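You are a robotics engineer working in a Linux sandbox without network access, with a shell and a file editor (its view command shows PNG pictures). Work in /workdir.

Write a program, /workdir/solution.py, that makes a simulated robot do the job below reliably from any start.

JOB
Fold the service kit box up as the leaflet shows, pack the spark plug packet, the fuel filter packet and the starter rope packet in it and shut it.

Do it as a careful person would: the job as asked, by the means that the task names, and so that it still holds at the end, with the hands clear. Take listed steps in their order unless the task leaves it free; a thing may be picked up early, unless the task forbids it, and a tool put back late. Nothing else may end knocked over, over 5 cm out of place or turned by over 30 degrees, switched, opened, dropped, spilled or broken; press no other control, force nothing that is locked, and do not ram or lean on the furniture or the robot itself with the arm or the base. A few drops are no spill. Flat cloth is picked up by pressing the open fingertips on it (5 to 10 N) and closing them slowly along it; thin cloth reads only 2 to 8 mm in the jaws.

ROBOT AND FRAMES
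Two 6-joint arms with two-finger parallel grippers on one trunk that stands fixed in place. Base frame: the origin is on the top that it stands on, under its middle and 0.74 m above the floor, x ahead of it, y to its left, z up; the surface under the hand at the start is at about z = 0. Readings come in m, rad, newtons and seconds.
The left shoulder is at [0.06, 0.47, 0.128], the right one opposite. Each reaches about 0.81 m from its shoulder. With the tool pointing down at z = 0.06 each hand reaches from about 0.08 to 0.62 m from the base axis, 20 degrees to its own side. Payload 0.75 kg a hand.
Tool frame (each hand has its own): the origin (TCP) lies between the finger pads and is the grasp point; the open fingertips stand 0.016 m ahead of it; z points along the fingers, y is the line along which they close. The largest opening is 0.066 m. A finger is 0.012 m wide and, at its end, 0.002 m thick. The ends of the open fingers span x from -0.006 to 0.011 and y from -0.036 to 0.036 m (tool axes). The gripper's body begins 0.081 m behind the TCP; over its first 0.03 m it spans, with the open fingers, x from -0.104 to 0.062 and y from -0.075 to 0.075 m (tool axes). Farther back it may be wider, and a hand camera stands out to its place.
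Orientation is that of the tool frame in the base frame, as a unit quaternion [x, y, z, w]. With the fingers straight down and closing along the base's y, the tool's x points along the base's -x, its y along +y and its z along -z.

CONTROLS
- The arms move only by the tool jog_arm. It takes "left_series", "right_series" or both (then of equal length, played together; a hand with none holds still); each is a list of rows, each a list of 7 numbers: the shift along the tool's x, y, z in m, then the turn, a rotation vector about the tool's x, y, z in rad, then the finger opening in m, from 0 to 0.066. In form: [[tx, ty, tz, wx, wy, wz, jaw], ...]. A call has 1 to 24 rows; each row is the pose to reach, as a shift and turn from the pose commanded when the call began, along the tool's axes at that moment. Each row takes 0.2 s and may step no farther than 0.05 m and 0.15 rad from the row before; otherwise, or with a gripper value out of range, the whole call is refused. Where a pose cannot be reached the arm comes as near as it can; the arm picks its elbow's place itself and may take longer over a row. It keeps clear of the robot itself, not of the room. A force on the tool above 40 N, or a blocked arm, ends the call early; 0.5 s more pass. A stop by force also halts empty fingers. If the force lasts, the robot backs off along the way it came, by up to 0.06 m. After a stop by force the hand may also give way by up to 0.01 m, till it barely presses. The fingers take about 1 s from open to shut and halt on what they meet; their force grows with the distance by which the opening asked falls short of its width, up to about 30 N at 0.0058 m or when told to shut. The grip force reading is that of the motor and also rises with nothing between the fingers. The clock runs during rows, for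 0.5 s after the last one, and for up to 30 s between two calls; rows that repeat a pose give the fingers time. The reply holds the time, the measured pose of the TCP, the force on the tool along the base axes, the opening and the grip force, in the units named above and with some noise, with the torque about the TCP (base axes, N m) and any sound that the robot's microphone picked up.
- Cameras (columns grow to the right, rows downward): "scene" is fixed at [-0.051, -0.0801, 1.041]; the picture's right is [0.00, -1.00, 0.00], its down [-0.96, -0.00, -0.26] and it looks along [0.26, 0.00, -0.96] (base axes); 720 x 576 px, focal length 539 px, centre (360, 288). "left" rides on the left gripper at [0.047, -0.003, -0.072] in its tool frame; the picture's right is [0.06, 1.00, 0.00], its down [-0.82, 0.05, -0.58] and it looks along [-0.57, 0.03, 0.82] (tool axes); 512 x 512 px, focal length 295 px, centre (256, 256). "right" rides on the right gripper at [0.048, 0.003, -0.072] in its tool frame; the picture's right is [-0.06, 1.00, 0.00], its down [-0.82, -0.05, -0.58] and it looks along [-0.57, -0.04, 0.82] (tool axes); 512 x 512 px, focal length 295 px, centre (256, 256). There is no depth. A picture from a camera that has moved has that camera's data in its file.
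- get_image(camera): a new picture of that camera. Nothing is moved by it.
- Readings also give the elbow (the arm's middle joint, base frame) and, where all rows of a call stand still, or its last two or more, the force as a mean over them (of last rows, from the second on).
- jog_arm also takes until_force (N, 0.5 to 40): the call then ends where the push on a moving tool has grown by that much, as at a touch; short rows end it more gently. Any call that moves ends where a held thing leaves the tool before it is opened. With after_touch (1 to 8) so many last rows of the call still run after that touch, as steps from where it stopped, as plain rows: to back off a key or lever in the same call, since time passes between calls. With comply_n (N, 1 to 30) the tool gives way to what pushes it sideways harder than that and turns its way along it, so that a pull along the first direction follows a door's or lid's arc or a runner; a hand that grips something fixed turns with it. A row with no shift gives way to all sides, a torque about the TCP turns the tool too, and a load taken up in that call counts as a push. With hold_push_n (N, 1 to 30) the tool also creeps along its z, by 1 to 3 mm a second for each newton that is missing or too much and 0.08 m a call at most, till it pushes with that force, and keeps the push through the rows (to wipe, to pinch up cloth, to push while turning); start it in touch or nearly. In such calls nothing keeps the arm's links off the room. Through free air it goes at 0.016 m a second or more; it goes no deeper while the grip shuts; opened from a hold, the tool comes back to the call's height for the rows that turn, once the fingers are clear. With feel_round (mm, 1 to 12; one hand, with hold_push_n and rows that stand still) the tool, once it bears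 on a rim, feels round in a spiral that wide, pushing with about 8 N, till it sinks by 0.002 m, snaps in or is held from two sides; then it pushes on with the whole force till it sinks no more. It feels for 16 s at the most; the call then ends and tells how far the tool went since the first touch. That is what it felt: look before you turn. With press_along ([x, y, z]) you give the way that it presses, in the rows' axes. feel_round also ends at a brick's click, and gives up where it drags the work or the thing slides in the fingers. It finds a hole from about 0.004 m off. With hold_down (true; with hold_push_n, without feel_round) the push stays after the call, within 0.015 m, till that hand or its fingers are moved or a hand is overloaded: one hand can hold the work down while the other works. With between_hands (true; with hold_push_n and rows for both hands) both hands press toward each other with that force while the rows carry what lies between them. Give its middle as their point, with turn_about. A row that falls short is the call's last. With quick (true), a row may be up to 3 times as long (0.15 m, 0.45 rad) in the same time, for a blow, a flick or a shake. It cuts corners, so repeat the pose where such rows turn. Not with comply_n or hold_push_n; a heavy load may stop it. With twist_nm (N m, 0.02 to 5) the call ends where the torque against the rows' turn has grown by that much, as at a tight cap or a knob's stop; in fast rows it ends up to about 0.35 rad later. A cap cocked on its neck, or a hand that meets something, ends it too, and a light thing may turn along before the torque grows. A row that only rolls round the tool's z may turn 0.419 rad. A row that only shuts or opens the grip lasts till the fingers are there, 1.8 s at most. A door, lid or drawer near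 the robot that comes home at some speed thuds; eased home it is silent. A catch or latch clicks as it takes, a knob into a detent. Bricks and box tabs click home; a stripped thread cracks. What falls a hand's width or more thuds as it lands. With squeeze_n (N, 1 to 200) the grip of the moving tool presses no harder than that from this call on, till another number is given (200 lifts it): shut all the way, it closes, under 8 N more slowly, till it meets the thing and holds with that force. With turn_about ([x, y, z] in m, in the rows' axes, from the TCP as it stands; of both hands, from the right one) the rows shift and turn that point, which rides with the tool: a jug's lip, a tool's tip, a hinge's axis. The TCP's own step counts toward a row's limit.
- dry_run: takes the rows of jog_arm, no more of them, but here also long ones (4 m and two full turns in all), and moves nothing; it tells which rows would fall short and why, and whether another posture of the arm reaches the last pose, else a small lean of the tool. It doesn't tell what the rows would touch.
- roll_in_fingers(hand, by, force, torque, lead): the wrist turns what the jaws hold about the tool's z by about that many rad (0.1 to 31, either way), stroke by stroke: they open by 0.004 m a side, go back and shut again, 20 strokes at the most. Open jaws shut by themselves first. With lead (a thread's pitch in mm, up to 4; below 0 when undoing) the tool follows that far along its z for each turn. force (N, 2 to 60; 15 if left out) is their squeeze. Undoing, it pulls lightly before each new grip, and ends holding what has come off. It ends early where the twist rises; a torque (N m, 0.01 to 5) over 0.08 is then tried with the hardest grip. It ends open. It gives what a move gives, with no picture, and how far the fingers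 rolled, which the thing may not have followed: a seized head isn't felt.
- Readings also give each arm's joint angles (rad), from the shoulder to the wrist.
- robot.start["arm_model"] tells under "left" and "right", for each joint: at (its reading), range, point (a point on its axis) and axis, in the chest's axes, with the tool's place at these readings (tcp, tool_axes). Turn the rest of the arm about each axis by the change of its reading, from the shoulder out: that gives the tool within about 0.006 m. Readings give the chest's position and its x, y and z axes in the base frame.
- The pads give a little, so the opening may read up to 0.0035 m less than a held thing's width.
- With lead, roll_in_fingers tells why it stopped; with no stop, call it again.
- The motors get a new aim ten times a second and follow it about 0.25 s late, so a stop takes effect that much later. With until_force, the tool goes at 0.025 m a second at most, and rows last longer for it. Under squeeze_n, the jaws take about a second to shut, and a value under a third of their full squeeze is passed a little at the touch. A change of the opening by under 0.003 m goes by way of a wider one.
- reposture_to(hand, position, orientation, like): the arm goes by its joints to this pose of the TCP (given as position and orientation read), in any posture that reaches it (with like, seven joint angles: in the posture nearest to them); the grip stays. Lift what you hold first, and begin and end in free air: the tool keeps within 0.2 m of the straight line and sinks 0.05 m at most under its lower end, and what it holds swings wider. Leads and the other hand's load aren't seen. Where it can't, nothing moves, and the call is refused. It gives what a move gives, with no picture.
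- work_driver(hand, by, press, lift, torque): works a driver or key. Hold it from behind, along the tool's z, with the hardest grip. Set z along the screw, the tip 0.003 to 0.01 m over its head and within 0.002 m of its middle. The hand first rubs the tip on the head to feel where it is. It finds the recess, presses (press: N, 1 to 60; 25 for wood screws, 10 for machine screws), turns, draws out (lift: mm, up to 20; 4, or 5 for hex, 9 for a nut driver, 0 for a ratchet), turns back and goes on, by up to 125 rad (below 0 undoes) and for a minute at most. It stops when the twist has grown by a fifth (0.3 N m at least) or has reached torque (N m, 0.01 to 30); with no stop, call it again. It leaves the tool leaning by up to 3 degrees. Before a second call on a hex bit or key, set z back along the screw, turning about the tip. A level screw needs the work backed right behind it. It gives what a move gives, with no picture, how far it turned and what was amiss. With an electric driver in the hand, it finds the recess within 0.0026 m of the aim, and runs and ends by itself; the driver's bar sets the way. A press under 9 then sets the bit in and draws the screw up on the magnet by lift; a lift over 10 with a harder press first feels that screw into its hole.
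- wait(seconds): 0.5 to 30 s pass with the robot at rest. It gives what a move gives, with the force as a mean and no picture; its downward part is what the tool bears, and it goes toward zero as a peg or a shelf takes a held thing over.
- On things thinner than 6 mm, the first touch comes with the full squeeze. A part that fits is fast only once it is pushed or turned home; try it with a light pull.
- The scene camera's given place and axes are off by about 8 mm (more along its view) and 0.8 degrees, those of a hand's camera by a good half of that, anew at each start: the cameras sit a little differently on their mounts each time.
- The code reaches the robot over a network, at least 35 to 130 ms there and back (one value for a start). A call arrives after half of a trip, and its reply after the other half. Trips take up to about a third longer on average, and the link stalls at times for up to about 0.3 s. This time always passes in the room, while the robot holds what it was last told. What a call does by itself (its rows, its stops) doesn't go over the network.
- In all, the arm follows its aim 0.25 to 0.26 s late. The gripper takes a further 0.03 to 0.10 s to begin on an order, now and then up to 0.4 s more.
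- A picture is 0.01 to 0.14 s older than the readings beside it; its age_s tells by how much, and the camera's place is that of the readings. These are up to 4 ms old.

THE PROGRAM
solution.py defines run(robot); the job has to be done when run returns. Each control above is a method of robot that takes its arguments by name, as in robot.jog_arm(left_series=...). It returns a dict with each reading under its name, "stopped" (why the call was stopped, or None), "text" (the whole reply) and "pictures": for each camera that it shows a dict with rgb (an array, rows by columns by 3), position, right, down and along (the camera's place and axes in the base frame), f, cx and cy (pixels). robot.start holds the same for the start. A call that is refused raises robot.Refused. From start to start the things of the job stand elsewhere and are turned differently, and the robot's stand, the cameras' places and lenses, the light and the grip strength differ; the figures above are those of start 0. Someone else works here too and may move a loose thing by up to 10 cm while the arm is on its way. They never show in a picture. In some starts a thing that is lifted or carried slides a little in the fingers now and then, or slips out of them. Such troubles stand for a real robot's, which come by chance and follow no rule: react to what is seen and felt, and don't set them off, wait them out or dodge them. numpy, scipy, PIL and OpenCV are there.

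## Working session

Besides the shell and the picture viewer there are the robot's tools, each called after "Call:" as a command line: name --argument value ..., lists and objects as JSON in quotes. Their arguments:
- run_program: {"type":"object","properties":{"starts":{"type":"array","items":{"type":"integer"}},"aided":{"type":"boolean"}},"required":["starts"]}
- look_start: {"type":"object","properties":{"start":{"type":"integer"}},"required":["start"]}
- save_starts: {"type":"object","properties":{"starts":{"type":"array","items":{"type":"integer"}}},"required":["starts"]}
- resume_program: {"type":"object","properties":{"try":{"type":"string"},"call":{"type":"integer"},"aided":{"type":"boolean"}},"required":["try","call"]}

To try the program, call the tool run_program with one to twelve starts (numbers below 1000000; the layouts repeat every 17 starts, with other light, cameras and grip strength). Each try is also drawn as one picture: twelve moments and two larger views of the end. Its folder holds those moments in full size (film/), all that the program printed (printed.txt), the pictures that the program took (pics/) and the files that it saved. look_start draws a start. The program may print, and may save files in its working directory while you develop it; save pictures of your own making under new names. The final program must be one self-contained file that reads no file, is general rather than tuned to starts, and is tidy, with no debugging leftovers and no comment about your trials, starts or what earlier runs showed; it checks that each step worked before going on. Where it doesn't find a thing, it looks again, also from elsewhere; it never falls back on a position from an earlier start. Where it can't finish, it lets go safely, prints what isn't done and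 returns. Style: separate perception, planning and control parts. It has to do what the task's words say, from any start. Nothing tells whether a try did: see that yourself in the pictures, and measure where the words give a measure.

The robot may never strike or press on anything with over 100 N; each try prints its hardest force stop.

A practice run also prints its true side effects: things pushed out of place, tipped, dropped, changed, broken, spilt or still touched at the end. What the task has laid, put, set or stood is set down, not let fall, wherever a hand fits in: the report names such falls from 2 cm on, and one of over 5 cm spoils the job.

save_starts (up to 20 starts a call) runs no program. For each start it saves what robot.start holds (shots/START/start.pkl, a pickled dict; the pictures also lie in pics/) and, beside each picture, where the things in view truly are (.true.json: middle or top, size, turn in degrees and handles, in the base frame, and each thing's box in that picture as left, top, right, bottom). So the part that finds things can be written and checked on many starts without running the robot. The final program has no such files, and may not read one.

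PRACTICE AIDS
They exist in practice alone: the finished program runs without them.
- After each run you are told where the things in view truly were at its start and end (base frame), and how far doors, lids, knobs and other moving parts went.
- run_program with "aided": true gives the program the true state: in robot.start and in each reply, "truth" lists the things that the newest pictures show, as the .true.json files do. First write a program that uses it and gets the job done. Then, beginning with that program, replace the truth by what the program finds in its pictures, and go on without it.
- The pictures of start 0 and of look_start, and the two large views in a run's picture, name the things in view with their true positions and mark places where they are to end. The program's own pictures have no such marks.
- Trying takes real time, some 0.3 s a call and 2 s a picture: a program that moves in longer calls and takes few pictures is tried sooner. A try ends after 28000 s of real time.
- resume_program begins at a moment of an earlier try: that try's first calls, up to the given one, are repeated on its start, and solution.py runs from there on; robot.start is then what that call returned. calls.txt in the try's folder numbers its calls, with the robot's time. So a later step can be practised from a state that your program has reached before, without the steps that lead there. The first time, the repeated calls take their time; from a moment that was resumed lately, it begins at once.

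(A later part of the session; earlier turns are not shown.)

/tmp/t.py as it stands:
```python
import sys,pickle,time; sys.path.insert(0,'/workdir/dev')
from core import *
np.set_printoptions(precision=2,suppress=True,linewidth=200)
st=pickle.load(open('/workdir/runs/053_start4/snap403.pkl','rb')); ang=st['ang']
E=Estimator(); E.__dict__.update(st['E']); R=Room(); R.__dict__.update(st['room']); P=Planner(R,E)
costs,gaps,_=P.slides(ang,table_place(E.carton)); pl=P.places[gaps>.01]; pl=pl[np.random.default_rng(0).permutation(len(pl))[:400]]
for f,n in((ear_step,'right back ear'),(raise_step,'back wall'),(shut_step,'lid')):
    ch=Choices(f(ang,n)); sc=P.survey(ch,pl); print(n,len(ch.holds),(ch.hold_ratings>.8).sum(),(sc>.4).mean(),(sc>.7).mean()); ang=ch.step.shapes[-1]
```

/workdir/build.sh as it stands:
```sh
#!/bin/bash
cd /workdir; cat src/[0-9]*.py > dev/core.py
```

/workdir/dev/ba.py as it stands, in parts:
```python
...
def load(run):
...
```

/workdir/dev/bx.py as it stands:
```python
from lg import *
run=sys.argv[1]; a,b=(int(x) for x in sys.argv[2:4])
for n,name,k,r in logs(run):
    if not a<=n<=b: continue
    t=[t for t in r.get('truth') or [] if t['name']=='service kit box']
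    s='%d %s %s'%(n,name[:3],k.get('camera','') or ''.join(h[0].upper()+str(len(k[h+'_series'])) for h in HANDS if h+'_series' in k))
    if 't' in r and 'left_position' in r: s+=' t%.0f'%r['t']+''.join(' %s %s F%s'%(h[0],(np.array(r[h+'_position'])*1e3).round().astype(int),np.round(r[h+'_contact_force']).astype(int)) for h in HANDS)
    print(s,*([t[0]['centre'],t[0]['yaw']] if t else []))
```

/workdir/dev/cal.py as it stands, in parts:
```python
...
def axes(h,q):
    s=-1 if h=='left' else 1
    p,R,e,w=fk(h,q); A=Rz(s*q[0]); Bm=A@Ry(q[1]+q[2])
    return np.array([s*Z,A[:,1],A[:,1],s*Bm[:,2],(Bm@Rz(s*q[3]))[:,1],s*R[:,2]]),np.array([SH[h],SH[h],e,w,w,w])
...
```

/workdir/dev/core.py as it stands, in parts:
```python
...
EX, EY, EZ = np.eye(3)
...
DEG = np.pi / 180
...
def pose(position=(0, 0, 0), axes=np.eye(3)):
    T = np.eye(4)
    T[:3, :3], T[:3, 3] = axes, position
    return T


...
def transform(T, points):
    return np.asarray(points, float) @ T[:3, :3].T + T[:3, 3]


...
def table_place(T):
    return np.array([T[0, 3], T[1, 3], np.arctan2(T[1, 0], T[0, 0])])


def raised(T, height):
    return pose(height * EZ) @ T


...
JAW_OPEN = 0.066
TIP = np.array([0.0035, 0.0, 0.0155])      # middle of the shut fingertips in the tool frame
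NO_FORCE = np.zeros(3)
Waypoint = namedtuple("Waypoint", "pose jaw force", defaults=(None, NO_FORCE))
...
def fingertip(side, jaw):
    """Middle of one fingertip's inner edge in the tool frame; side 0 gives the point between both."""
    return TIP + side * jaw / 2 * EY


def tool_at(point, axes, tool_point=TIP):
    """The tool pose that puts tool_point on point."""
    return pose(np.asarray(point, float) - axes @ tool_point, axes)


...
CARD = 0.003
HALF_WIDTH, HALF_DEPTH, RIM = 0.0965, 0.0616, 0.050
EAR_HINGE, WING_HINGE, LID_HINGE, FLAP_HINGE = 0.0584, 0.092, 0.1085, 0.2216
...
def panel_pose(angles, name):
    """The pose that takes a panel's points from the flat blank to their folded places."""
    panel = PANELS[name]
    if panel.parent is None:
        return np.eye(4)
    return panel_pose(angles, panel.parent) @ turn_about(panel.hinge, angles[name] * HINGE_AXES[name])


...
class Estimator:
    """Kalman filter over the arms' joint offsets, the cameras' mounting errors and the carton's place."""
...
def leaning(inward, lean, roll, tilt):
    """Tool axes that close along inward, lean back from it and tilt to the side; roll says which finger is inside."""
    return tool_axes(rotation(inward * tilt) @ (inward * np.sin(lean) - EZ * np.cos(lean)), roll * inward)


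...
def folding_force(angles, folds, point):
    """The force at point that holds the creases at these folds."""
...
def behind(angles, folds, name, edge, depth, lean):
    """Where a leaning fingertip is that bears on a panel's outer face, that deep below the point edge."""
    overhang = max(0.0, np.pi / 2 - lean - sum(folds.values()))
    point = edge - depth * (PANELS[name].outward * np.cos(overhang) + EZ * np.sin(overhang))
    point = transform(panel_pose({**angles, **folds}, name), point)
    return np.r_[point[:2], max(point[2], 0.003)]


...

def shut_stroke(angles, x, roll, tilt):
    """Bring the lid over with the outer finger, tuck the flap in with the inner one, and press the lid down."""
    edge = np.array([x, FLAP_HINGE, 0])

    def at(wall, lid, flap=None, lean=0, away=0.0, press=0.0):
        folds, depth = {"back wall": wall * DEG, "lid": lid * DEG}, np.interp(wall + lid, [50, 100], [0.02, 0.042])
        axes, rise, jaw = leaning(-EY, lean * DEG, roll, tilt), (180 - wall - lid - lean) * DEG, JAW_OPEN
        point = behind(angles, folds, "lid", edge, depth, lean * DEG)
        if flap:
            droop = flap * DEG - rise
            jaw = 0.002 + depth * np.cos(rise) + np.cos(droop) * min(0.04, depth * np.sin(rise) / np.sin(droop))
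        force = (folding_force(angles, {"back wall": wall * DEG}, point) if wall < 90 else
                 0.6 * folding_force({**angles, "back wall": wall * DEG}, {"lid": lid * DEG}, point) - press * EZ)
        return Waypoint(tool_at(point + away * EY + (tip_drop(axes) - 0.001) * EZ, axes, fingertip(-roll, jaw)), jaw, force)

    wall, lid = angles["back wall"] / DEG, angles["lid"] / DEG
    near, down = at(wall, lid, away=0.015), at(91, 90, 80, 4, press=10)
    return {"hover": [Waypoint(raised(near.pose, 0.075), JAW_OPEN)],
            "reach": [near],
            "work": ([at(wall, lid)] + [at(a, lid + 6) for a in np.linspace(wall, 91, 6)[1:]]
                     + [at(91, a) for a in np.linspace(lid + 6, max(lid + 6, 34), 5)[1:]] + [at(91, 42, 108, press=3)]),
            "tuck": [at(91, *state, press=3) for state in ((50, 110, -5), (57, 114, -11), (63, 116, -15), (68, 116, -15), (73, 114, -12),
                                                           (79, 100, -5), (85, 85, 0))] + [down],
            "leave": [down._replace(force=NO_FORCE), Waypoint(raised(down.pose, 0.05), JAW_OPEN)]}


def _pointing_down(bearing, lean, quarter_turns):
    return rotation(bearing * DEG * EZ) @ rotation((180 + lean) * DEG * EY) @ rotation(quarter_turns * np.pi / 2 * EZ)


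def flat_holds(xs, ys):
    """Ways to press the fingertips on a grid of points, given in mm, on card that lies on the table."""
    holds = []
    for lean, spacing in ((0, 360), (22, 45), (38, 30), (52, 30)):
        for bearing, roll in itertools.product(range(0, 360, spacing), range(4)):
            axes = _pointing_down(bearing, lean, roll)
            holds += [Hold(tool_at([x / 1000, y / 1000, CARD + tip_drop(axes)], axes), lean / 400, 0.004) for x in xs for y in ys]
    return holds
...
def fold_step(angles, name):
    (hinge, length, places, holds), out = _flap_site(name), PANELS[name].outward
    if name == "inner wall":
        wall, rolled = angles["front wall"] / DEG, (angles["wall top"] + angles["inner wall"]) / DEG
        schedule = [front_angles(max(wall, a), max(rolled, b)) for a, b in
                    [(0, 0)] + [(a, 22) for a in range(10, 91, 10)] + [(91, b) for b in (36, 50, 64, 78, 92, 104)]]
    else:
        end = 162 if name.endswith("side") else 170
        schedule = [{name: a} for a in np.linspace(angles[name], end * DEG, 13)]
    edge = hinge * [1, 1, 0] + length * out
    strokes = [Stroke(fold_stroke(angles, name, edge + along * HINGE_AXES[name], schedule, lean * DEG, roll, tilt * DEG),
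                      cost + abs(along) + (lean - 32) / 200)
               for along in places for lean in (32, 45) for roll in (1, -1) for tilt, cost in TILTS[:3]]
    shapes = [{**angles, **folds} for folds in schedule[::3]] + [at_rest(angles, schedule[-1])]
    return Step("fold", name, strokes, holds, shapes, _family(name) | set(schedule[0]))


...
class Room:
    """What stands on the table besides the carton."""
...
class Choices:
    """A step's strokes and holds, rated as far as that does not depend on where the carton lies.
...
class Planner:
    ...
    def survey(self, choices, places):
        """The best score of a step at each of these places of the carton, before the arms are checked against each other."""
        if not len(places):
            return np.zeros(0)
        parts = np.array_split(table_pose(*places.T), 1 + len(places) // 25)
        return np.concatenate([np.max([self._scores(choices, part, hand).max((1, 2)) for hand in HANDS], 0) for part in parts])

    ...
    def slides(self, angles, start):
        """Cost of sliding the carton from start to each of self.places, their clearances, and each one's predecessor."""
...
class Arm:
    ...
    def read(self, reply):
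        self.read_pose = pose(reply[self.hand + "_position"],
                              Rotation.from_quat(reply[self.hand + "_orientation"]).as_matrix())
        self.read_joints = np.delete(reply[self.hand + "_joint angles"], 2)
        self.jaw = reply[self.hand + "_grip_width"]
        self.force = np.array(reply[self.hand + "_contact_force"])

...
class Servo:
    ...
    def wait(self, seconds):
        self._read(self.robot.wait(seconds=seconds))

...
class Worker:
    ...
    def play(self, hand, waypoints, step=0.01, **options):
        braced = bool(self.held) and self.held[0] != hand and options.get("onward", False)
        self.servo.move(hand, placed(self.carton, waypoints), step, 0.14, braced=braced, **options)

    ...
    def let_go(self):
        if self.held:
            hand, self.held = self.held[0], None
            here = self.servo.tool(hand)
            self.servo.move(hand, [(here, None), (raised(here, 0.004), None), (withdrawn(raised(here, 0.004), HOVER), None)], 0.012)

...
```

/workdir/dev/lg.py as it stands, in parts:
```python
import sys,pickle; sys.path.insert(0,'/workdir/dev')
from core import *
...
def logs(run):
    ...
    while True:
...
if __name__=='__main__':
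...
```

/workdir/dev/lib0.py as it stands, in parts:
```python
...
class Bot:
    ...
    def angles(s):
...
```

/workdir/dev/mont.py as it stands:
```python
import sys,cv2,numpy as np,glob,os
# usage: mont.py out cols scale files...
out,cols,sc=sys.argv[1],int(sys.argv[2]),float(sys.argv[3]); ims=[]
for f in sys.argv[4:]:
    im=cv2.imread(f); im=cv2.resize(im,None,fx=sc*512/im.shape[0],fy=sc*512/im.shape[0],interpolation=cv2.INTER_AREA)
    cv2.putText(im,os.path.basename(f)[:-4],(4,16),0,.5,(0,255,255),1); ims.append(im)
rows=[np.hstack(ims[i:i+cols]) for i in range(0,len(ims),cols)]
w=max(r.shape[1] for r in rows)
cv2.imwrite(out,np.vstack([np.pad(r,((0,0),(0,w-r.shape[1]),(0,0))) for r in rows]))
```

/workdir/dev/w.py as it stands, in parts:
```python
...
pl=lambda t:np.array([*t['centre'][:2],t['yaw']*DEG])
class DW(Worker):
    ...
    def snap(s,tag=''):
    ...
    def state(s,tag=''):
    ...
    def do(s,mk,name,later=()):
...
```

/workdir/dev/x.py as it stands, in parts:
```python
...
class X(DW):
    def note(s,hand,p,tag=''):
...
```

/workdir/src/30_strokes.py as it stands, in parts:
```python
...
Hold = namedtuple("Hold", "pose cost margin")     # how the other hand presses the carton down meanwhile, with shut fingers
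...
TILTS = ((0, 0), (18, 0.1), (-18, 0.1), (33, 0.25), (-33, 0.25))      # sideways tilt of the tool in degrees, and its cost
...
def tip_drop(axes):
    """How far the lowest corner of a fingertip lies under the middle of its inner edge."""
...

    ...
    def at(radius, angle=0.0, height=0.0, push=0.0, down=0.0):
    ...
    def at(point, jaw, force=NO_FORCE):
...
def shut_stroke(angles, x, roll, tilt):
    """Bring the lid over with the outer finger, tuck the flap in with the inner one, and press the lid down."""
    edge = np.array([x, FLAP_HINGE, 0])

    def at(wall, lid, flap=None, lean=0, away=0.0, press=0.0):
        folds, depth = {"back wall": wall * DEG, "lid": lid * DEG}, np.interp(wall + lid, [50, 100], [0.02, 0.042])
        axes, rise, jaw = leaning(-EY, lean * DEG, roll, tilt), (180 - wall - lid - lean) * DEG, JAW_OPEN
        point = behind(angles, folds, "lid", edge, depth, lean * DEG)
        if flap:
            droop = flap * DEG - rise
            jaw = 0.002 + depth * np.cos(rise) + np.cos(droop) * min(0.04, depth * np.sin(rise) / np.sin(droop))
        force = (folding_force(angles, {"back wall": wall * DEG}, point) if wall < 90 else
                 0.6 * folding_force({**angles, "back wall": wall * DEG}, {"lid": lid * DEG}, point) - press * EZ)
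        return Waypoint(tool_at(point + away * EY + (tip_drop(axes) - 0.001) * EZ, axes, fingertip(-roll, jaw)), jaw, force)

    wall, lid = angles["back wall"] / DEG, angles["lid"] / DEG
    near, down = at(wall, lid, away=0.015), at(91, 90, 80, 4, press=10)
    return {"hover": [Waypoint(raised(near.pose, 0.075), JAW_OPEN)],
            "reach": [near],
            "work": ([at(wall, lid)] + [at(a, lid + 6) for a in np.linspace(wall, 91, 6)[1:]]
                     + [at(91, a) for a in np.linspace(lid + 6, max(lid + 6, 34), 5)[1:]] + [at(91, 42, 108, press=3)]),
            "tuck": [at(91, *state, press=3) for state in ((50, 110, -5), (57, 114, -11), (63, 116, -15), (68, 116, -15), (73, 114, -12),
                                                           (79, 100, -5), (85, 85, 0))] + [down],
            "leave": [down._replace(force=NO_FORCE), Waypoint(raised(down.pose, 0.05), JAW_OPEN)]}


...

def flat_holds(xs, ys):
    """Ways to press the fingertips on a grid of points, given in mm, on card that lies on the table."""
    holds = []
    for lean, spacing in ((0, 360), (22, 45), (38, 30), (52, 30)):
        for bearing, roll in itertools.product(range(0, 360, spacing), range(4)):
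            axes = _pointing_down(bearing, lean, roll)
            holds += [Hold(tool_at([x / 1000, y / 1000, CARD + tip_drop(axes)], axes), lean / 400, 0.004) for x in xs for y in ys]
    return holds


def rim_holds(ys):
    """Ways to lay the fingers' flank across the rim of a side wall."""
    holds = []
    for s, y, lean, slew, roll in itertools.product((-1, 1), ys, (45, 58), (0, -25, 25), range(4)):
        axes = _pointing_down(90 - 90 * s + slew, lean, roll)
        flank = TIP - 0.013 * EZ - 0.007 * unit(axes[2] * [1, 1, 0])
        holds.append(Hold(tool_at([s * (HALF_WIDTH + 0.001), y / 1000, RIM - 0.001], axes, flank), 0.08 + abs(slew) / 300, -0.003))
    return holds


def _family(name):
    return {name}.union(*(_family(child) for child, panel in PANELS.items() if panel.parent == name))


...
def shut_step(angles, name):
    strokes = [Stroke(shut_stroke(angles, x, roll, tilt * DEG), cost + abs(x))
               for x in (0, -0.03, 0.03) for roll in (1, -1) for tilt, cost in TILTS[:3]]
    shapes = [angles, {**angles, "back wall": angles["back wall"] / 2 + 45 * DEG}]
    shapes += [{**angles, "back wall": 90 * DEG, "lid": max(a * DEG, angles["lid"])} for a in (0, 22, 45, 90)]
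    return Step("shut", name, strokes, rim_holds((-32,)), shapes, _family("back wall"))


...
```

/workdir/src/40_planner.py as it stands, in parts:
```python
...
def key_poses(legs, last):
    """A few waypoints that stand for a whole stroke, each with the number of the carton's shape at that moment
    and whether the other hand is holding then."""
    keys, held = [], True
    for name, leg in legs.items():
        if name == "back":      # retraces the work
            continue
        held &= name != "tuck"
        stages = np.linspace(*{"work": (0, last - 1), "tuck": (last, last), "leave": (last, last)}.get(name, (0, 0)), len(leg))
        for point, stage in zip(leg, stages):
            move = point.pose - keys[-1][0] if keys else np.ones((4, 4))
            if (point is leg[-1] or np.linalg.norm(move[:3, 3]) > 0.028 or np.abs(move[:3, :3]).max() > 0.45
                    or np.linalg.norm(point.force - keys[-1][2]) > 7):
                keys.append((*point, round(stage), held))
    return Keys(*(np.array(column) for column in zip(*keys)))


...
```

```bash
cd /workdir; grep -v refit runs/058_start4/printed.txt | head -14 | cut -c1-230; python3 dev/bx.py 058_start4 465 471;python3 dev/mont.py v/m.png 4 0.7 runs/058_start4/c4[678]*_right.png
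```

```text
== shut lid right score 0.66 cost 0.00 hold (array([-83.4, -32. ]), array([ 71.,  -0., -71.]))
SNAP 465 hover
469   err [ 1.5 -3.3 -0.5] f [ -2.  -0. -10.] |F|9 w 46.3 hold [-0.  1.  4.] |F|24 box [0.181, -0.016, 0.003] -110.0 1 RS=89 LF=100 BW=90 LLW=92 lid=49 FW=89 WT=89 IW=90 LFE=90 LS=89 LBE=90
472   err [ 2.6 -1.8 -4.7] f [-0. -0. -5.] |F|4 w 45.7 None box [0.166, -0.01, 0.002] -108.0 0 RBE=90 LF=126 BW=90 LLW=92 lid=40 FW=89 WT=89 IW=90 LFE=90 LS=89 LBE=90
SNAP 472 free
474   err [ 2.1 -4.8 -3.1] f [ -1.  -1. -10.] |F|7 w 36.7 None box [0.153, -0.005, 0.001] -109.0 0 RBE=90 LF=139 BW=90 LLW=92 lid=42 FW=89 WT=89 IW=90 LFE=90 LS=89 LBE=90
476   err [ 2.5 -4.3 -1.3] f [ 1.  1. -7.] |F|5 w 42.8 None box [0.152, -0.006, 0.002] -109.0 0 RBE=90 LF=138 BW=90 LLW=92 lid=47 FW=89 WT=89 IW=90 LFE=90 LS=89 LBE=90
478   err [ 3.2 -2.6 -1.9] f [-1.  0. -7.] |F|8 w 41.4 None box [0.152, -0.006, 0.002] -109.0 0 RBE=90 LF=143 BW=90 LLW=92 lid=54 FW=89 WT=89 IW=90 LFE=90 LS=89 LBE=90
480   err [ 1.5 -2.  -0.1] f [ -1.  -1. -11.] |F|11 w 42.2 None box [0.151, -0.004, 0.001] -109.0 0 RBE=90 LF=144 BW=90 LLW=92 lid=57 FW=89 WT=89 IW=90 LFE=90 LS=89 LBE=90
482   err [0.  1.6 8.6] f [ -3.  -2. -15.] |F|16 w 41.5 None box [0.151, -0.003, 0.001] -109.0 0 RBE=90 LF=144 BW=90 LLW=92 lid=54 FW=89 WT=89 IW=90 LFE=90 LS=89 LBE=90
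484   err [-1.4  6.  15.9] f [ -3.  -4. -18.] |F|19 w 44.9 None box [0.146, -0.001, 0.001] -109.0 0 RBE=90 LF=144 BW=90 LLW=92 lid=47 FW=89 WT=89 IW=90 LFE=90 LS=89 LBE=90
486   err [-2.4  8.  24.4] f [ -6.  -6. -23.] |F|25 w 47.0 None box [0.146, 0.0, 0.001] -109.0 0 RBE=90 LF=143 BW=90 LLW=92 lid=44 FW=89 WT=89 IW=90 LFE=90 LS=89 LBE=90
   [487] STOP stopped in row 2 (right hand): the force on the tool passed its limit at 42 N (the readings are from after the stop); the commanded pose is now the measured one
Traceback (most recent call last):
465 get right [0.182, -0.016, 0.005] -109.0
466 jog R8 t921 l [176  91  54] F[ 1 -2 28] r [344 -62  95] F[2 4 5] [0.182, -0.016, 0.005] -109.0
467 jog L24R24 t926 l [176  90  54] F[ 2 -5 27] r [163  -4 126] F[3 2 7] [0.181, -0.016, 0.003] -110.0
468 jog L2R2 t927 l [176  90  54] F[ 2 -7 22] r [162  -3 118] F[0 5 8] [0.181, -0.016, 0.003] -110.0
469 get right [0.181, -0.016, 0.003] -110.0
470 jog L6 t930 l [187 117  86] F[  8 -10  -5] r [163  -4 114] F[1 2 6] [0.177, -0.014, 0.002] -109.0
471 jog L14 t934 l [249 475 206] F[ 2  0 -8] r [163  -5 113] F[1 1 4] [0.166, -0.01, 0.002] -108.0
```

View /workdir/v/m.png

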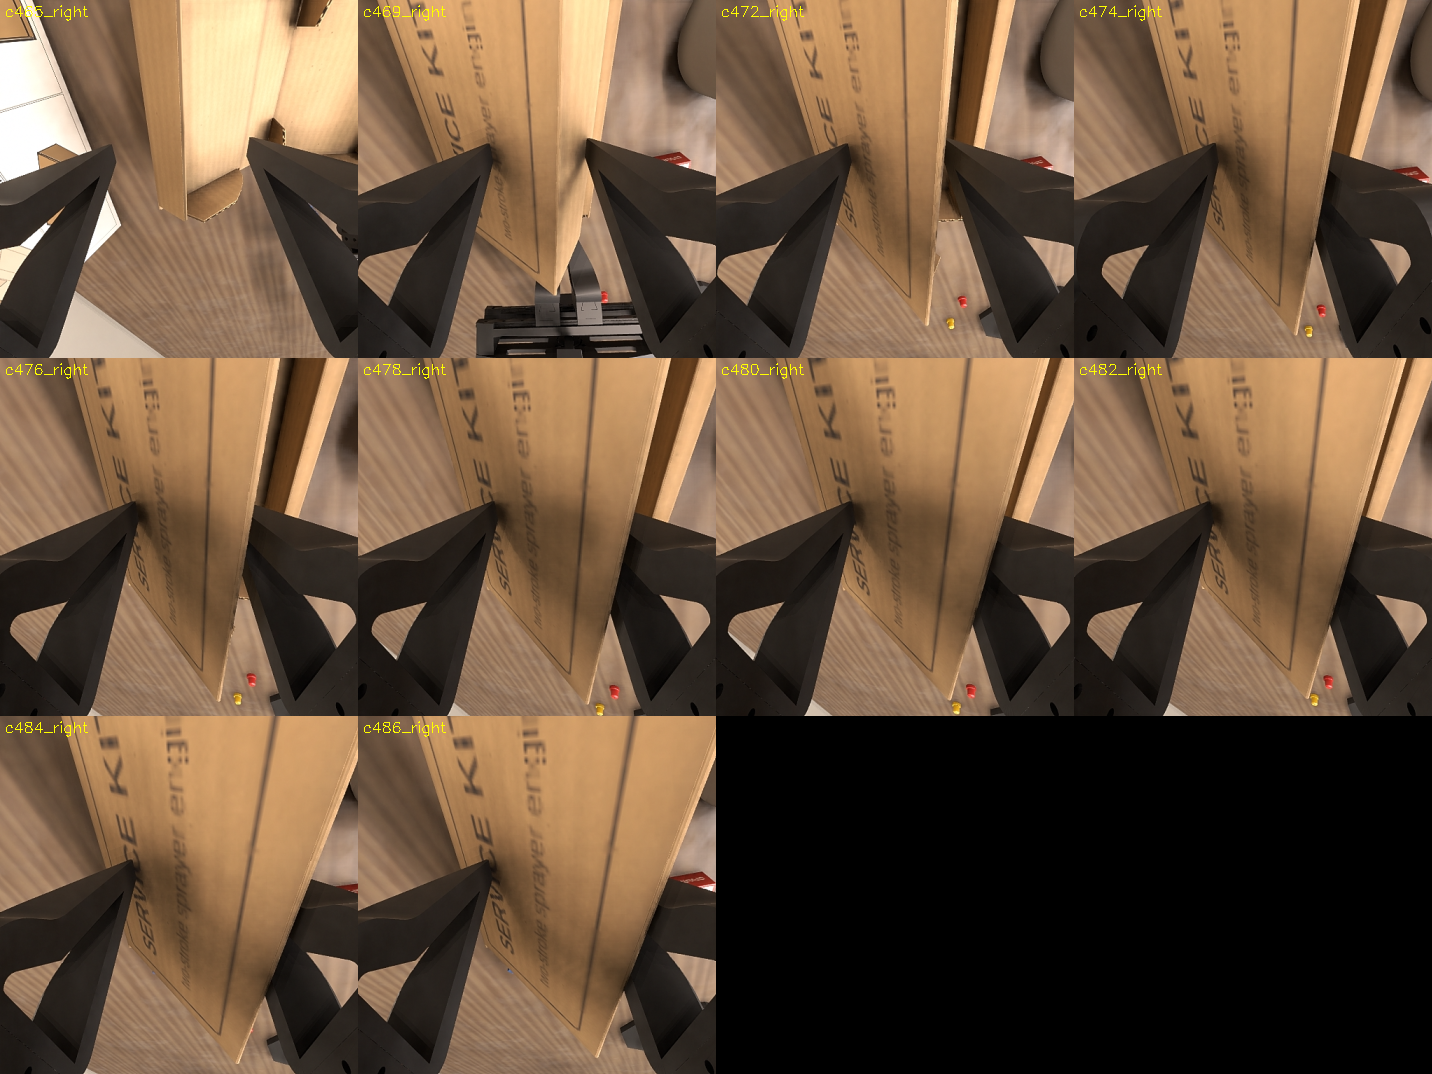

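```bash
cd /workdir
python3 - <<'E'
p='src/30_strokes.py'; s=open(p).read()
a=s.index('def rim_holds'); b=s.index('def _family')
s=s[:a]+s[b:]
s=s.replace('''def flat_holds(xs, ys):
    """Ways to press the fingertips on a grid of points, given in mm, on card that lies on the table."""''','''def flat_holds(xs, ys, z=CARD):
    """Ways to press the fingertips on level card, at a grid of points given in mm."""''')
s=s.replace('''            holds += [Hold(tool_at([x / 1000, y / 1000, CARD + tip_drop(axes)], axes), lean / 400, 0.004) for x in xs for y in ys]''',
'''            corner = TIP - np.sign(axes[2].round(2)) * [0.005, 0.002, 0]
            holds += [Hold(tool_at([x / 1000, y / 1000, z], axes, corner), lean / 400, 0.004) for x in xs for y in ys]''')
s=s.replace("rim_holds((-32,))","flat_holds((-75, -55, 55, 75), (-58,), RIM)")
s=s.replace('''at(91, 42, 108, press=3)]),
            "tuck": [at(91, *state, press=3) for state in ((50, 110, -5), (57, 114, -11), (63, 116, -15), (68, 116, -15), (73, 114, -12),
                                                           (79, 100, -5), (85, 85, 0))] + [down],''','''at(91, 42, 92)]),
            "tuck": [at(91, *state) for state in ((50, 100, -3), (57, 112, -8), (63, 118, -12), (68, 118, -12), (73, 114, -10),
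                                                  (79, 100, -5), (85, 85, 0))] + [down],''')
s=s.replace("(0, 22, 45, 90)]","(0, 22, 45, 90)]\n    shapes[-1:-1] = [{**shapes[-1], \"lid\": 65 * DEG, \"flap\": 115 * DEG}]")
s=s.replace("for x in (0, -0.03, 0.03) for roll in (1, -1) for tilt, cost in TILTS[:3]]\n    shapes = [angles, {","for x in (0, -0.025, 0.025) for roll in (1, -1) for tilt, cost in TILTS]\n    shapes = [angles, {")
open(p,'w').write(s)
p='src/40_planner.py'; s=open(p).read()
s=s.replace('''        held &= name != "tuck"\n''','')
open(p,'w').write(s)
E
./build.sh; python3 /tmp/t.py; cat > solution.py <<'E'
import sys; sys.path.insert(0,'/workdir/dev')
from x import *
class Y(X):
    def _shut(s,hand,legs):
        s.snap('hover'); s.play(hand, legs["reach"])
        w=legs['work']
        s.play(hand, w[:6], onward=True); s.note(hand,w[5])
        s.play(hand, w[6:], onward=True); s.note(hand,w[-1]); s.snap()
        for p in legs['tuck']:
            s.play(hand,[p],0.005,onward=True); s.note(hand,p)
        s.snap('down')
        s.play(hand, legs["leave"], onward=True)
def run(robot):
    d=Y(robot,('056_start4',453)); s=d
    d.do(shut_step,'lid'); d.snap()
E
```

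```text
right back ear 466 342 0.495 0.3575
back wall 34 12 0.1825 0.0275
lid 128 108 0.495 0.26
```

Call:
resume_program --try "056_start4" --call 453 --aided true

```text
start 4: the program ran to its end; ended at 930 s after 33 calls; force stops 0; side effects: kit box roll is still touched; kit box lid is still touched; picture: runs/059_start4/film.png
truly, at the start (base frame, m): service kit box middle [0.214, -0.144, 0.002], turned -38.0 degrees; spark plug packet middle [0.087, 0.098, 0.01], turned 172.0 degrees; service kit box inside top [0.215, -0.143, 0.003], turned -38.0 degrees; fuel filter packet middle [0.237, 0.162, 0.01], turned 120.0 degrees; starter rope packet middle [0.677, 0.152, 0.009], turned 20.0 degrees; service kit box right back ear middle [0.36, -0.153, 0.002], turned to 0.0 degrees (shut 90.0, open 0.0); service kit box right side middle [0.308, -0.219, 0.002], turned to 0.0 degrees (shut 90.0, open 0.0); box leaflet middle [0.549, -0.132, 0.133], turned -105.0 degrees; service kit box right lid wing middle [0.404, -0.081, 0.002], turned to 0.0 degrees (shut 90.0, open 0.0); service kit box lid flap middle [0.363, 0.044, 0.002], turned to 0.0 degrees (shut 90.0, open 0.0); service kit box right front ear middle [0.253, -0.287, 0.002], turned to -0.0 degrees (shut 90.0, open 0.0); service kit box back wall middle [0.267, -0.077, 0.002], turned to -0.0 degrees (shut 90.0, open 0.0); service kit box left lid wing middle [0.232, 0.055, 0.002], turned to 0.0 degrees (shut 90.0, open 0.0); service kit box lid middle [0.316, -0.015, 0.002], turned to -0.0 degrees (shut 90.0, open 0.0); service kit box front wall middle [0.16, -0.211, 0.002], turned to -0.0 degrees (shut 90.0, open 0.0); service kit box wall top middle [0.144, -0.232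, 0.002], turned to -0.0 degrees (shut 90.0, open 0.0)
truly, at the end (base frame, m): service kit box middle [0.181, -0.016, 0.002], turned -110.0 degrees; spark plug packet middle [0.087, 0.098, 0.01], turned 172.0 degrees; service kit box inside top [0.182, -0.016, 0.004], turned -110.0 degrees; fuel filter packet middle [0.237, 0.162, 0.01], turned 120.0 degrees; starter rope packet middle [0.677, 0.152, 0.009], turned 20.0 degrees; service kit box lid flap middle [0.146, -0.003, 0.095], turned to 92.8 degrees (shut 90.0, open 0.0); service kit box left front ear middle [0.149, 0.068, 0.025], turned to 89.6 degrees (shut 90.0, open 0.0); service kit box lid middle [0.199, -0.023, 0.081], turned to 63.5 degrees (shut 90.0, open 0.0); service kit box wall top middle [0.125, 0.004, 0.049], turned to 89.2 degrees (shut 90.0, open 0.0); service kit box left lid wing middle [0.22, 0.067, 0.068], turned to 91.4 degrees (shut 90.0, open 0.0); service kit box left side middle [0.213, 0.075, 0.026], turned to 89.4 degrees (shut 90.0, open 0.0); service kit box front wall middle [0.122, 0.005, 0.025], turned to 90.0 degrees (shut 90.0, open 0.0); service kit box inner wall middle [0.129, 0.003, 0.025], turned to 89.9 degrees (shut 90.0, open 0.0); service kit box right side middle [0.147, -0.107, 0.026], turned to 89.4 degrees (shut 90.0, open 0.0); service kit box back wall middle [0.241, -0.038, 0.026], turned to 82.3 degrees (shut 90.0, open 0.0); service kit box left back ear middle [0.259, 0.03, 0.027], turned to 89.0 degrees (shut 90.0, open 0.0)
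truly, parts that move: service kit box right back ear turns from 90 (shut) to 0 (open) degrees: 0 at the start, 0 to 90.1 on the way, 90 at the end; service kit box right side turns from 90 (shut) to 0 (open) degrees: 0 at the start, 0 to 89.4 on the way, 89.4 at the end; service kit box right lid wing turns from 90 (shut) to 0 (open) degrees: 0 at the start, 0 to 91.2 on the way, 91.2 at the end; service kit box lid flap turns from 90 (shut) to 0 (open) degrees: 0 at the start, 0 to 113.2 on the way, 92.8 at the end; service kit box right front ear turns from 90 (shut) to 0 (open) degrees: -0 at the start, -0 to 89.6 on the way, 89.6 at the end; service kit box back wall turns from 90 (shut) to 0 (open) degrees: -0 at the start, -0 to 90.6 on the way, 82.3 at the end; service kit box left lid wing turns from 90 (shut) to 0 (open) degrees: 0 at the start, 0 to 91.5 on the way, 91.4 at the end; service kit box lid turns from 90 (shut) to 0 (open) degrees: -0 at the start, -0.1 to 92 on the way, 63.5 at the end
== shut lid right score 0.81 cost 0.03 hold (array([-73.5, -55.3]), array([ 39.,  68., -62.]))
   refit None
SNAP 463 hover
466   err [ 0.1 -1.4  0.7] f [ 0. -2. -7.] |F|9 w 66.1 hold [4. 0. 0.] |F|24 box [0.181, -0.016, 0.002] -109.0 1 RBE=90 LF=92 BW=90 LLW=92 lid=10 FW=89 WT=89 IW=90 LFE=90 LS=89 LBE=90
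468   err [-0.2 -1.9  1.9] f [ -1.  -3. -11.] |F|8 w 59.2 hold [ 3. -0.  0.] |F|24 box [0.181, -0.016, 0.004] -110.0 2 RBE=90 RS=89 LF=92 BW=91 LLW=92 lid=45 FW=90 WT=89 LFE=91 LS=89 LBE=90
SNAP 468 
470   err [-0.1 -1.8  1.1] f [ -2.  -1. -11.] |F|8 w 51.2 hold [ 4. -0.  0.] |F|24 box [0.181, -0.016, 0.003] -110.0 2 RBE=90 RS=89 LF=95 BW=91 LLW=92 lid=54 FW=90 WT=89 LFE=90 LS=89 LBE=90
472   err [-0.2 -1.6  0.8] f [ 1. -0. -6.] |F|8 w 44.0 hold [ 4. -1.  0.] |F|22 box [0.181, -0.016, 0.003] -110.0 1 RBE=90 RS=89 LF=106 BW=90 LLW=92 lid=60 FW=89 WT=89 IW=90 LFE=90 LS=89
474   err [ 0.6 -1.3  0.8] f [ 2. -0. -6.] |F|5 w 39.9 hold [ 3. -0.  0.] |F|26 box [0.181, -0.016, 0.003] -110.0 1 RBE=90 RS=89 LF=113 BW=90 LLW=91 lid=66 FW=89 WT=89 IW=90 LFE=90 LS=89
476   err [ 0.9 -1.6  0.6] f [-1. -0. -8.] |F|6 w 40.0 hold [3. 0. 0.] |F|25 box [0.18, -0.016, 0.002] -110.0 1 RBE=90 RS=89 LF=109 BW=90 LLW=91 lid=71 FW=89 WT=89 IW=90 LFE=90 LS=89
478   err [ 0.7 -0.3  0.7] f [ -2.   0. -11.] |F|7 w 40.5 hold [3. 0. 0.] |F|24 box [0.18, -0.016, 0.002] -110.0 0 RBE=90 RS=89 LF=105 BW=90 LLW=91 lid=75 FW=89 WT=89 IW=90 LFE=90 LS=89
480   err [-0.3  0.5 -1. ] f [-0. -0. -2.] |F|11 w 43.9 hold [3. 0. 0.] |F|27 box [0.181, -0.016, 0.002] -110.0 0 RBE=90 RS=89 LF=96 BW=90 LLW=91 lid=82 FW=89 WT=89 IW=90 LFE=90 LS=89
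482   err [-0.1  1.  -0.6] f [-1. -1. -5.] |F|15 w 43.8 hold [3. 0. 0.] |F|27 box [0.181, -0.016, 0.002] -110.0 0 RBE=90 RS=89 LF=92 BW=90 LLW=91 lid=88 FW=89 WT=89 IW=90 LFE=90 LS=89
484   err [0.4 0.9 0.3] f [ -1.  -1. -11.] |F|15 w 44.2 hold [3. 0. 0.] |F|25 box [0.181, -0.016, 0.002] -110.0 0 RBE=90 RS=89 LF=92 BW=90 LLW=91 lid=92 FW=89 WT=89 IW=90 LFE=90 LS=89
SNAP 484 down
486 look box [0.181, -0.016, 0.002] -110.0 1 RS=89 LF=93 BW=82 LLW=91 lid=64 FW=90 WT=89 IW=90 LFE=90 LS=89 LBE=89
SNAP 486
```

```bash
cd /workdir; grep -v refit runs/059_start4/printed.txt | head -24 | cut -c1-230
```

```text
== shut lid right score 0.81 cost 0.03 hold (array([-73.5, -55.3]), array([ 39.,  68., -62.]))
SNAP 463 hover
466   err [ 0.1 -1.4  0.7] f [ 0. -2. -7.] |F|9 w 66.1 hold [4. 0. 0.] |F|24 box [0.181, -0.016, 0.002] -109.0 1 RBE=90 LF=92 BW=90 LLW=92 lid=10 FW=89 WT=89 IW=90 LFE=90 LS=89 LBE=90
468   err [-0.2 -1.9  1.9] f [ -1.  -3. -11.] |F|8 w 59.2 hold [ 3. -0.  0.] |F|24 box [0.181, -0.016, 0.004] -110.0 2 RBE=90 RS=89 LF=92 BW=91 LLW=92 lid=45 FW=90 WT=89 LFE=91 LS=89 LBE=90
SNAP 468 
470   err [-0.1 -1.8  1.1] f [ -2.  -1. -11.] |F|8 w 51.2 hold [ 4. -0.  0.] |F|24 box [0.181, -0.016, 0.003] -110.0 2 RBE=90 RS=89 LF=95 BW=91 LLW=92 lid=54 FW=90 WT=89 LFE=90 LS=89 LBE=90
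472   err [-0.2 -1.6  0.8] f [ 1. -0. -6.] |F|8 w 44.0 hold [ 4. -1.  0.] |F|22 box [0.181, -0.016, 0.003] -110.0 1 RBE=90 RS=89 LF=106 BW=90 LLW=92 lid=60 FW=89 WT=89 IW=90 LFE=90 LS=89
474   err [ 0.6 -1.3  0.8] f [ 2. -0. -6.] |F|5 w 39.9 hold [ 3. -0.  0.] |F|26 box [0.181, -0.016, 0.003] -110.0 1 RBE=90 RS=89 LF=113 BW=90 LLW=91 lid=66 FW=89 WT=89 IW=90 LFE=90 LS=89
476   err [ 0.9 -1.6  0.6] f [-1. -0. -8.] |F|6 w 40.0 hold [3. 0. 0.] |F|25 box [0.18, -0.016, 0.002] -110.0 1 RBE=90 RS=89 LF=109 BW=90 LLW=91 lid=71 FW=89 WT=89 IW=90 LFE=90 LS=89
478   err [ 0.7 -0.3  0.7] f [ -2.   0. -11.] |F|7 w 40.5 hold [3. 0. 0.] |F|24 box [0.18, -0.016, 0.002] -110.0 0 RBE=90 RS=89 LF=105 BW=90 LLW=91 lid=75 FW=89 WT=89 IW=90 LFE=90 LS=89
480   err [-0.3  0.5 -1. ] f [-0. -0. -2.] |F|11 w 43.9 hold [3. 0. 0.] |F|27 box [0.181, -0.016, 0.002] -110.0 0 RBE=90 RS=89 LF=96 BW=90 LLW=91 lid=82 FW=89 WT=89 IW=90 LFE=90 LS=89
482   err [-0.1  1.  -0.6] f [-1. -1. -5.] |F|15 w 43.8 hold [3. 0. 0.] |F|27 box [0.181, -0.016, 0.002] -110.0 0 RBE=90 RS=89 LF=92 BW=90 LLW=91 lid=88 FW=89 WT=89 IW=90 LFE=90 LS=89
484   err [0.4 0.9 0.3] f [ -1.  -1. -11.] |F|15 w 44.2 hold [3. 0. 0.] |F|25 box [0.181, -0.016, 0.002] -110.0 0 RBE=90 RS=89 LF=92 BW=90 LLW=91 lid=92 FW=89 WT=89 IW=90 LFE=90 LS=89
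SNAP 484 down
486 look box [0.181, -0.016, 0.002] -110.0 1 RS=89 LF=93 BW=82 LLW=91 lid=64 FW=90 WT=89 IW=90 LFE=90 LS=89 LBE=89
SNAP 486 
```

```bash
cd /workdir
python3 - <<'E'
p='src/30_strokes.py'; s=open(p).read()
a=s.index('def shut_stroke'); b=s.index('def _pointing_down')
s=s[:a]+'''def shut_stroke(angles, x, roll, tilt):
    """Bring the lid over with the outer finger, tuck the flap in with the inner one, and press the lid down."""
    ridge, rest = np.array([x, FLAP_HINGE, -0.002]), angles["flap"] / DEG

    def waypoint(point, lean, jaw, force):
        axes = leaning(-EY, lean, roll, tilt)
        return Waypoint(tool_at(point + tip_drop(axes) * EZ, axes, fingertip(-roll, jaw)), jaw, force)

    def pushing(wall, lid, lean, away=0.0):
        folds = {"back wall": wall * DEG, "lid": lid * DEG}
        point, crease = behind(angles, folds, "lid", ridge, 0.026, lean), "back wall" if wall < 90 else "lid"
        return waypoint(point + away * EY, lean, JAW_OPEN, 0.6 * folding_force({**angles, **folds, crease: angles[crease]}, {crease: folds[crease]}, point))

    def straddling(lid, flap, back, down, slack=0.0):
        """One fingertip on the lid, back mm from the ridge, and one on the flap, down mm from it."""
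        shape = {**angles, "back wall": 90 * DEG, "lid": lid * DEG, "flap": flap * DEG}
        outer = transform(panel_pose(shape, "lid"), ridge - back / 1000 * EY)
        inner = transform(panel_pose(shape, "flap"), ridge * [1, 1, 0] + down / 1000 * EY)
        force = (0.6 * folding_force({**shape, "lid": 0.0}, {"lid": lid * DEG}, outer)
                 + (slack == 0) * 0.7 * folding_force({**shape, "flap": angles["flap"]}, {"flap": flap * DEG}, inner))
        span = inner - outer
        return waypoint(outer, np.arctan2(span[2], -span[1]), min(np.linalg.norm(span) + slack, JAW_OPEN), force)

    wall, lid = angles["back wall"] / DEG, min(angles["lid"] / DEG + 6, 50)
    astride = straddling(59, rest, 26, 23, JAW_OPEN)
    lean = np.arcsin(-astride.pose[1, 2])
    near, down = pushing(wall, angles["lid"] / DEG, lean, 0.015), waypoint(np.array([x, -0.022, RIM - 0.001]), 4 * DEG, 0.05, -12 * EZ)
    return {"hover": [Waypoint(raised(near.pose, 0.085), JAW_OPEN)],
            "reach": [near._replace(force=NO_FORCE)],
            "work": ([pushing(a, lid, lean) for a in np.linspace(wall, 91, 7)] + [pushing(91, a, lean) for a in np.linspace(lid, 52, 6)[1:]]
                     + [astride]),
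            "tuck": ([straddling(60 + 3 * t, rest + t * (108 - rest), 26 + 7 * t, 23 + 2 * t) for t in np.linspace(0, 1, 5)]
                     + [straddling(69, 108, 34, 22), straddling(74, 104, 35, 17), straddling(80, 90, 34, 7, 0.008), down]),
            "leave": [down._replace(force=NO_FORCE), Waypoint(raised(down.pose, 0.02), JAW_OPEN), Waypoint(raised(down.pose, 0.09), JAW_OPEN)]}


'''+s[b:]
s=s.replace('''"lid": 65 * DEG, "flap": 115 * DEG}]''','''"lid": 62 * DEG}]\n    shapes[-1]["flap"] = 88 * DEG''')
s=s.replace('''end = 162 if name.endswith("side") else 170''','''end = {"side": 162, "wing": 170, "flap": 102}[name[-4:]]''')
open(p,'w').write(s)
E
./build.sh; cat > solution.py <<'E'
import sys; sys.path.insert(0,'/workdir/dev')
from x import *
class Y(X):
    def _shut(s,hand,legs):
        s.snap('hover'); s.play(hand, legs["reach"])
        w=legs['work']
        s.play(hand, w[:7], onward=True); s.note(hand,w[6])
        s.play(hand, w[7:], onward=True); s.note(hand,w[-1]); s.snap()
        for p in legs['tuck']:
            s.play(hand,[p],0.005,onward=True); s.note(hand,p)
        s.snap('down')
        s.play(hand, legs["leave"], onward=True)
def run(robot):
    d=Y(robot,('052_start4',396)); s=d
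    d.do(ear_step,'right back ear'); d.snap(); d.do(raise_step,'back wall'); d.snap()
    d.do(shut_step,'lid'); d.snap(); d.let_go()
    for k in range(3): d.servo.wait(10); d.state()
E
cat > /tmp/t.py <<'E'
import sys,pickle,time; sys.path.insert(0,'/workdir/dev')
from core import *
np.set_printoptions(precision=1,suppress=True,linewidth=200)
st=pickle.load(open('/workdir/runs/052_start4/snap396.pkl','rb')); ang=st['ang']
E=Estimator(); E.__dict__.update(st['E']); R=Room(); R.__dict__.update(st['room']); P=Planner(R,E)
costs,gaps,_=P.slides(ang,table_place(E.carton)); pl=P.places[gaps>.01]; pl=pl[np.random.default_rng(0).permutation(len(pl))[:400]]
for f,n in((raise_step,'back wall'),(shut_step,'lid')):
    ch=Choices(f(ang,n)); sc=P.survey(ch,pl); print(n,len(ch.holds),(ch.hold_ratings>.8).sum(),(sc>.4).mean(),(sc>.7).mean()); ang=ch.step.shapes[-1]
for k,l in ch.step.strokes[0].legs.items():
    for p in l: print(k,transform(p.pose,fingertip(-1,p.jaw))*1e3,round(np.arcsin(-p.pose[1,2])/DEG),round(p.jaw*1e3),p.force)
E
python3 /tmp/t.py
```

```text
back wall 34 12 0.1475 0.03
lid 4 0 0.0 0.0
hover [  0.  195.8 165. ] 5 66 [0. 0. 0.]
reach [  0.  195.8  80. ] 5 66 [0. 0. 0.]
work [  0.  172.7  88.7] 5 66 [-0.  0.  0.]
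work [  0.  155.4 103.7] 5 66 [ 0.  -0.2  0.2]
work [  0.  136.2 116.1] 5 66 [ 0.  -0.5  0.3]
work [  0.  115.4 125.6] 5 66 [ 0.  -0.8  0.3]
work [  0.   93.5 132. ] 5 66 [ 0.  -1.1  0.3]
work [  0.   72.6 135.2] 5 66 [ 0.  -1.4  0.1]
work [  0.   53.5 135.4] 5 66 [ 0.  -0.9 -0.1]
work [  0.   39.7 133.2] 5 66 [ 0.  -2.2 -0.6]
work [  0.   26.5 128.7] 5 66 [ 0.  -2.1 -0.9]
work [  0.   14.2 122.2] 5 66 [ 0.  -1.9 -1.2]
work [  0.    3.  113.8] 5 66 [ 0.  -1.7 -1.5]
work [  0.   -6.7 103.8] 5 66 [ 0.  -1.5 -1.8]
work [  0.  -11.3  96.4] 5 66 [ 0.  -1.3 -1.9]
tuck [  0.  -12.1  95.1] 4 46 [ 0.  -1.2 -1.9]
tuck [  0.  -11.2  93.2] -3 46 [ 0.   0.2 -4.3]
tuck [  0.  -10.2  91.7] -9 44 [ 0.   2.6 -5.6]
tuck [ 0.  -9.2 90.1] -14 42 [ 0.   5.5 -5.7]
tuck [ 0.  -8.2 88.5] -19 39 [ 0.   7.4 -4.1]
tuck [  0.  -11.   80.7] -20 38 [ 0.   8.9 -3.5]
tuck [  0.  -12.5  73.8] -16 38 [ 0. 12. -4.]
tuck [  0.  -15.7  65.8] -6 45 [ 0.  -0.6 -2.5]
tuck [  0.  -22.   49.1] 4 50 [ -0.  -0. -12.]
leave [  0.  -22.   49.1] 4 50 [0. 0. 0.]
leave [  0.  -14.   68.6] 4 66 [0. 0. 0.]
leave [  0.  -14.  138.6] 4 66 [0. 0. 0.]
```

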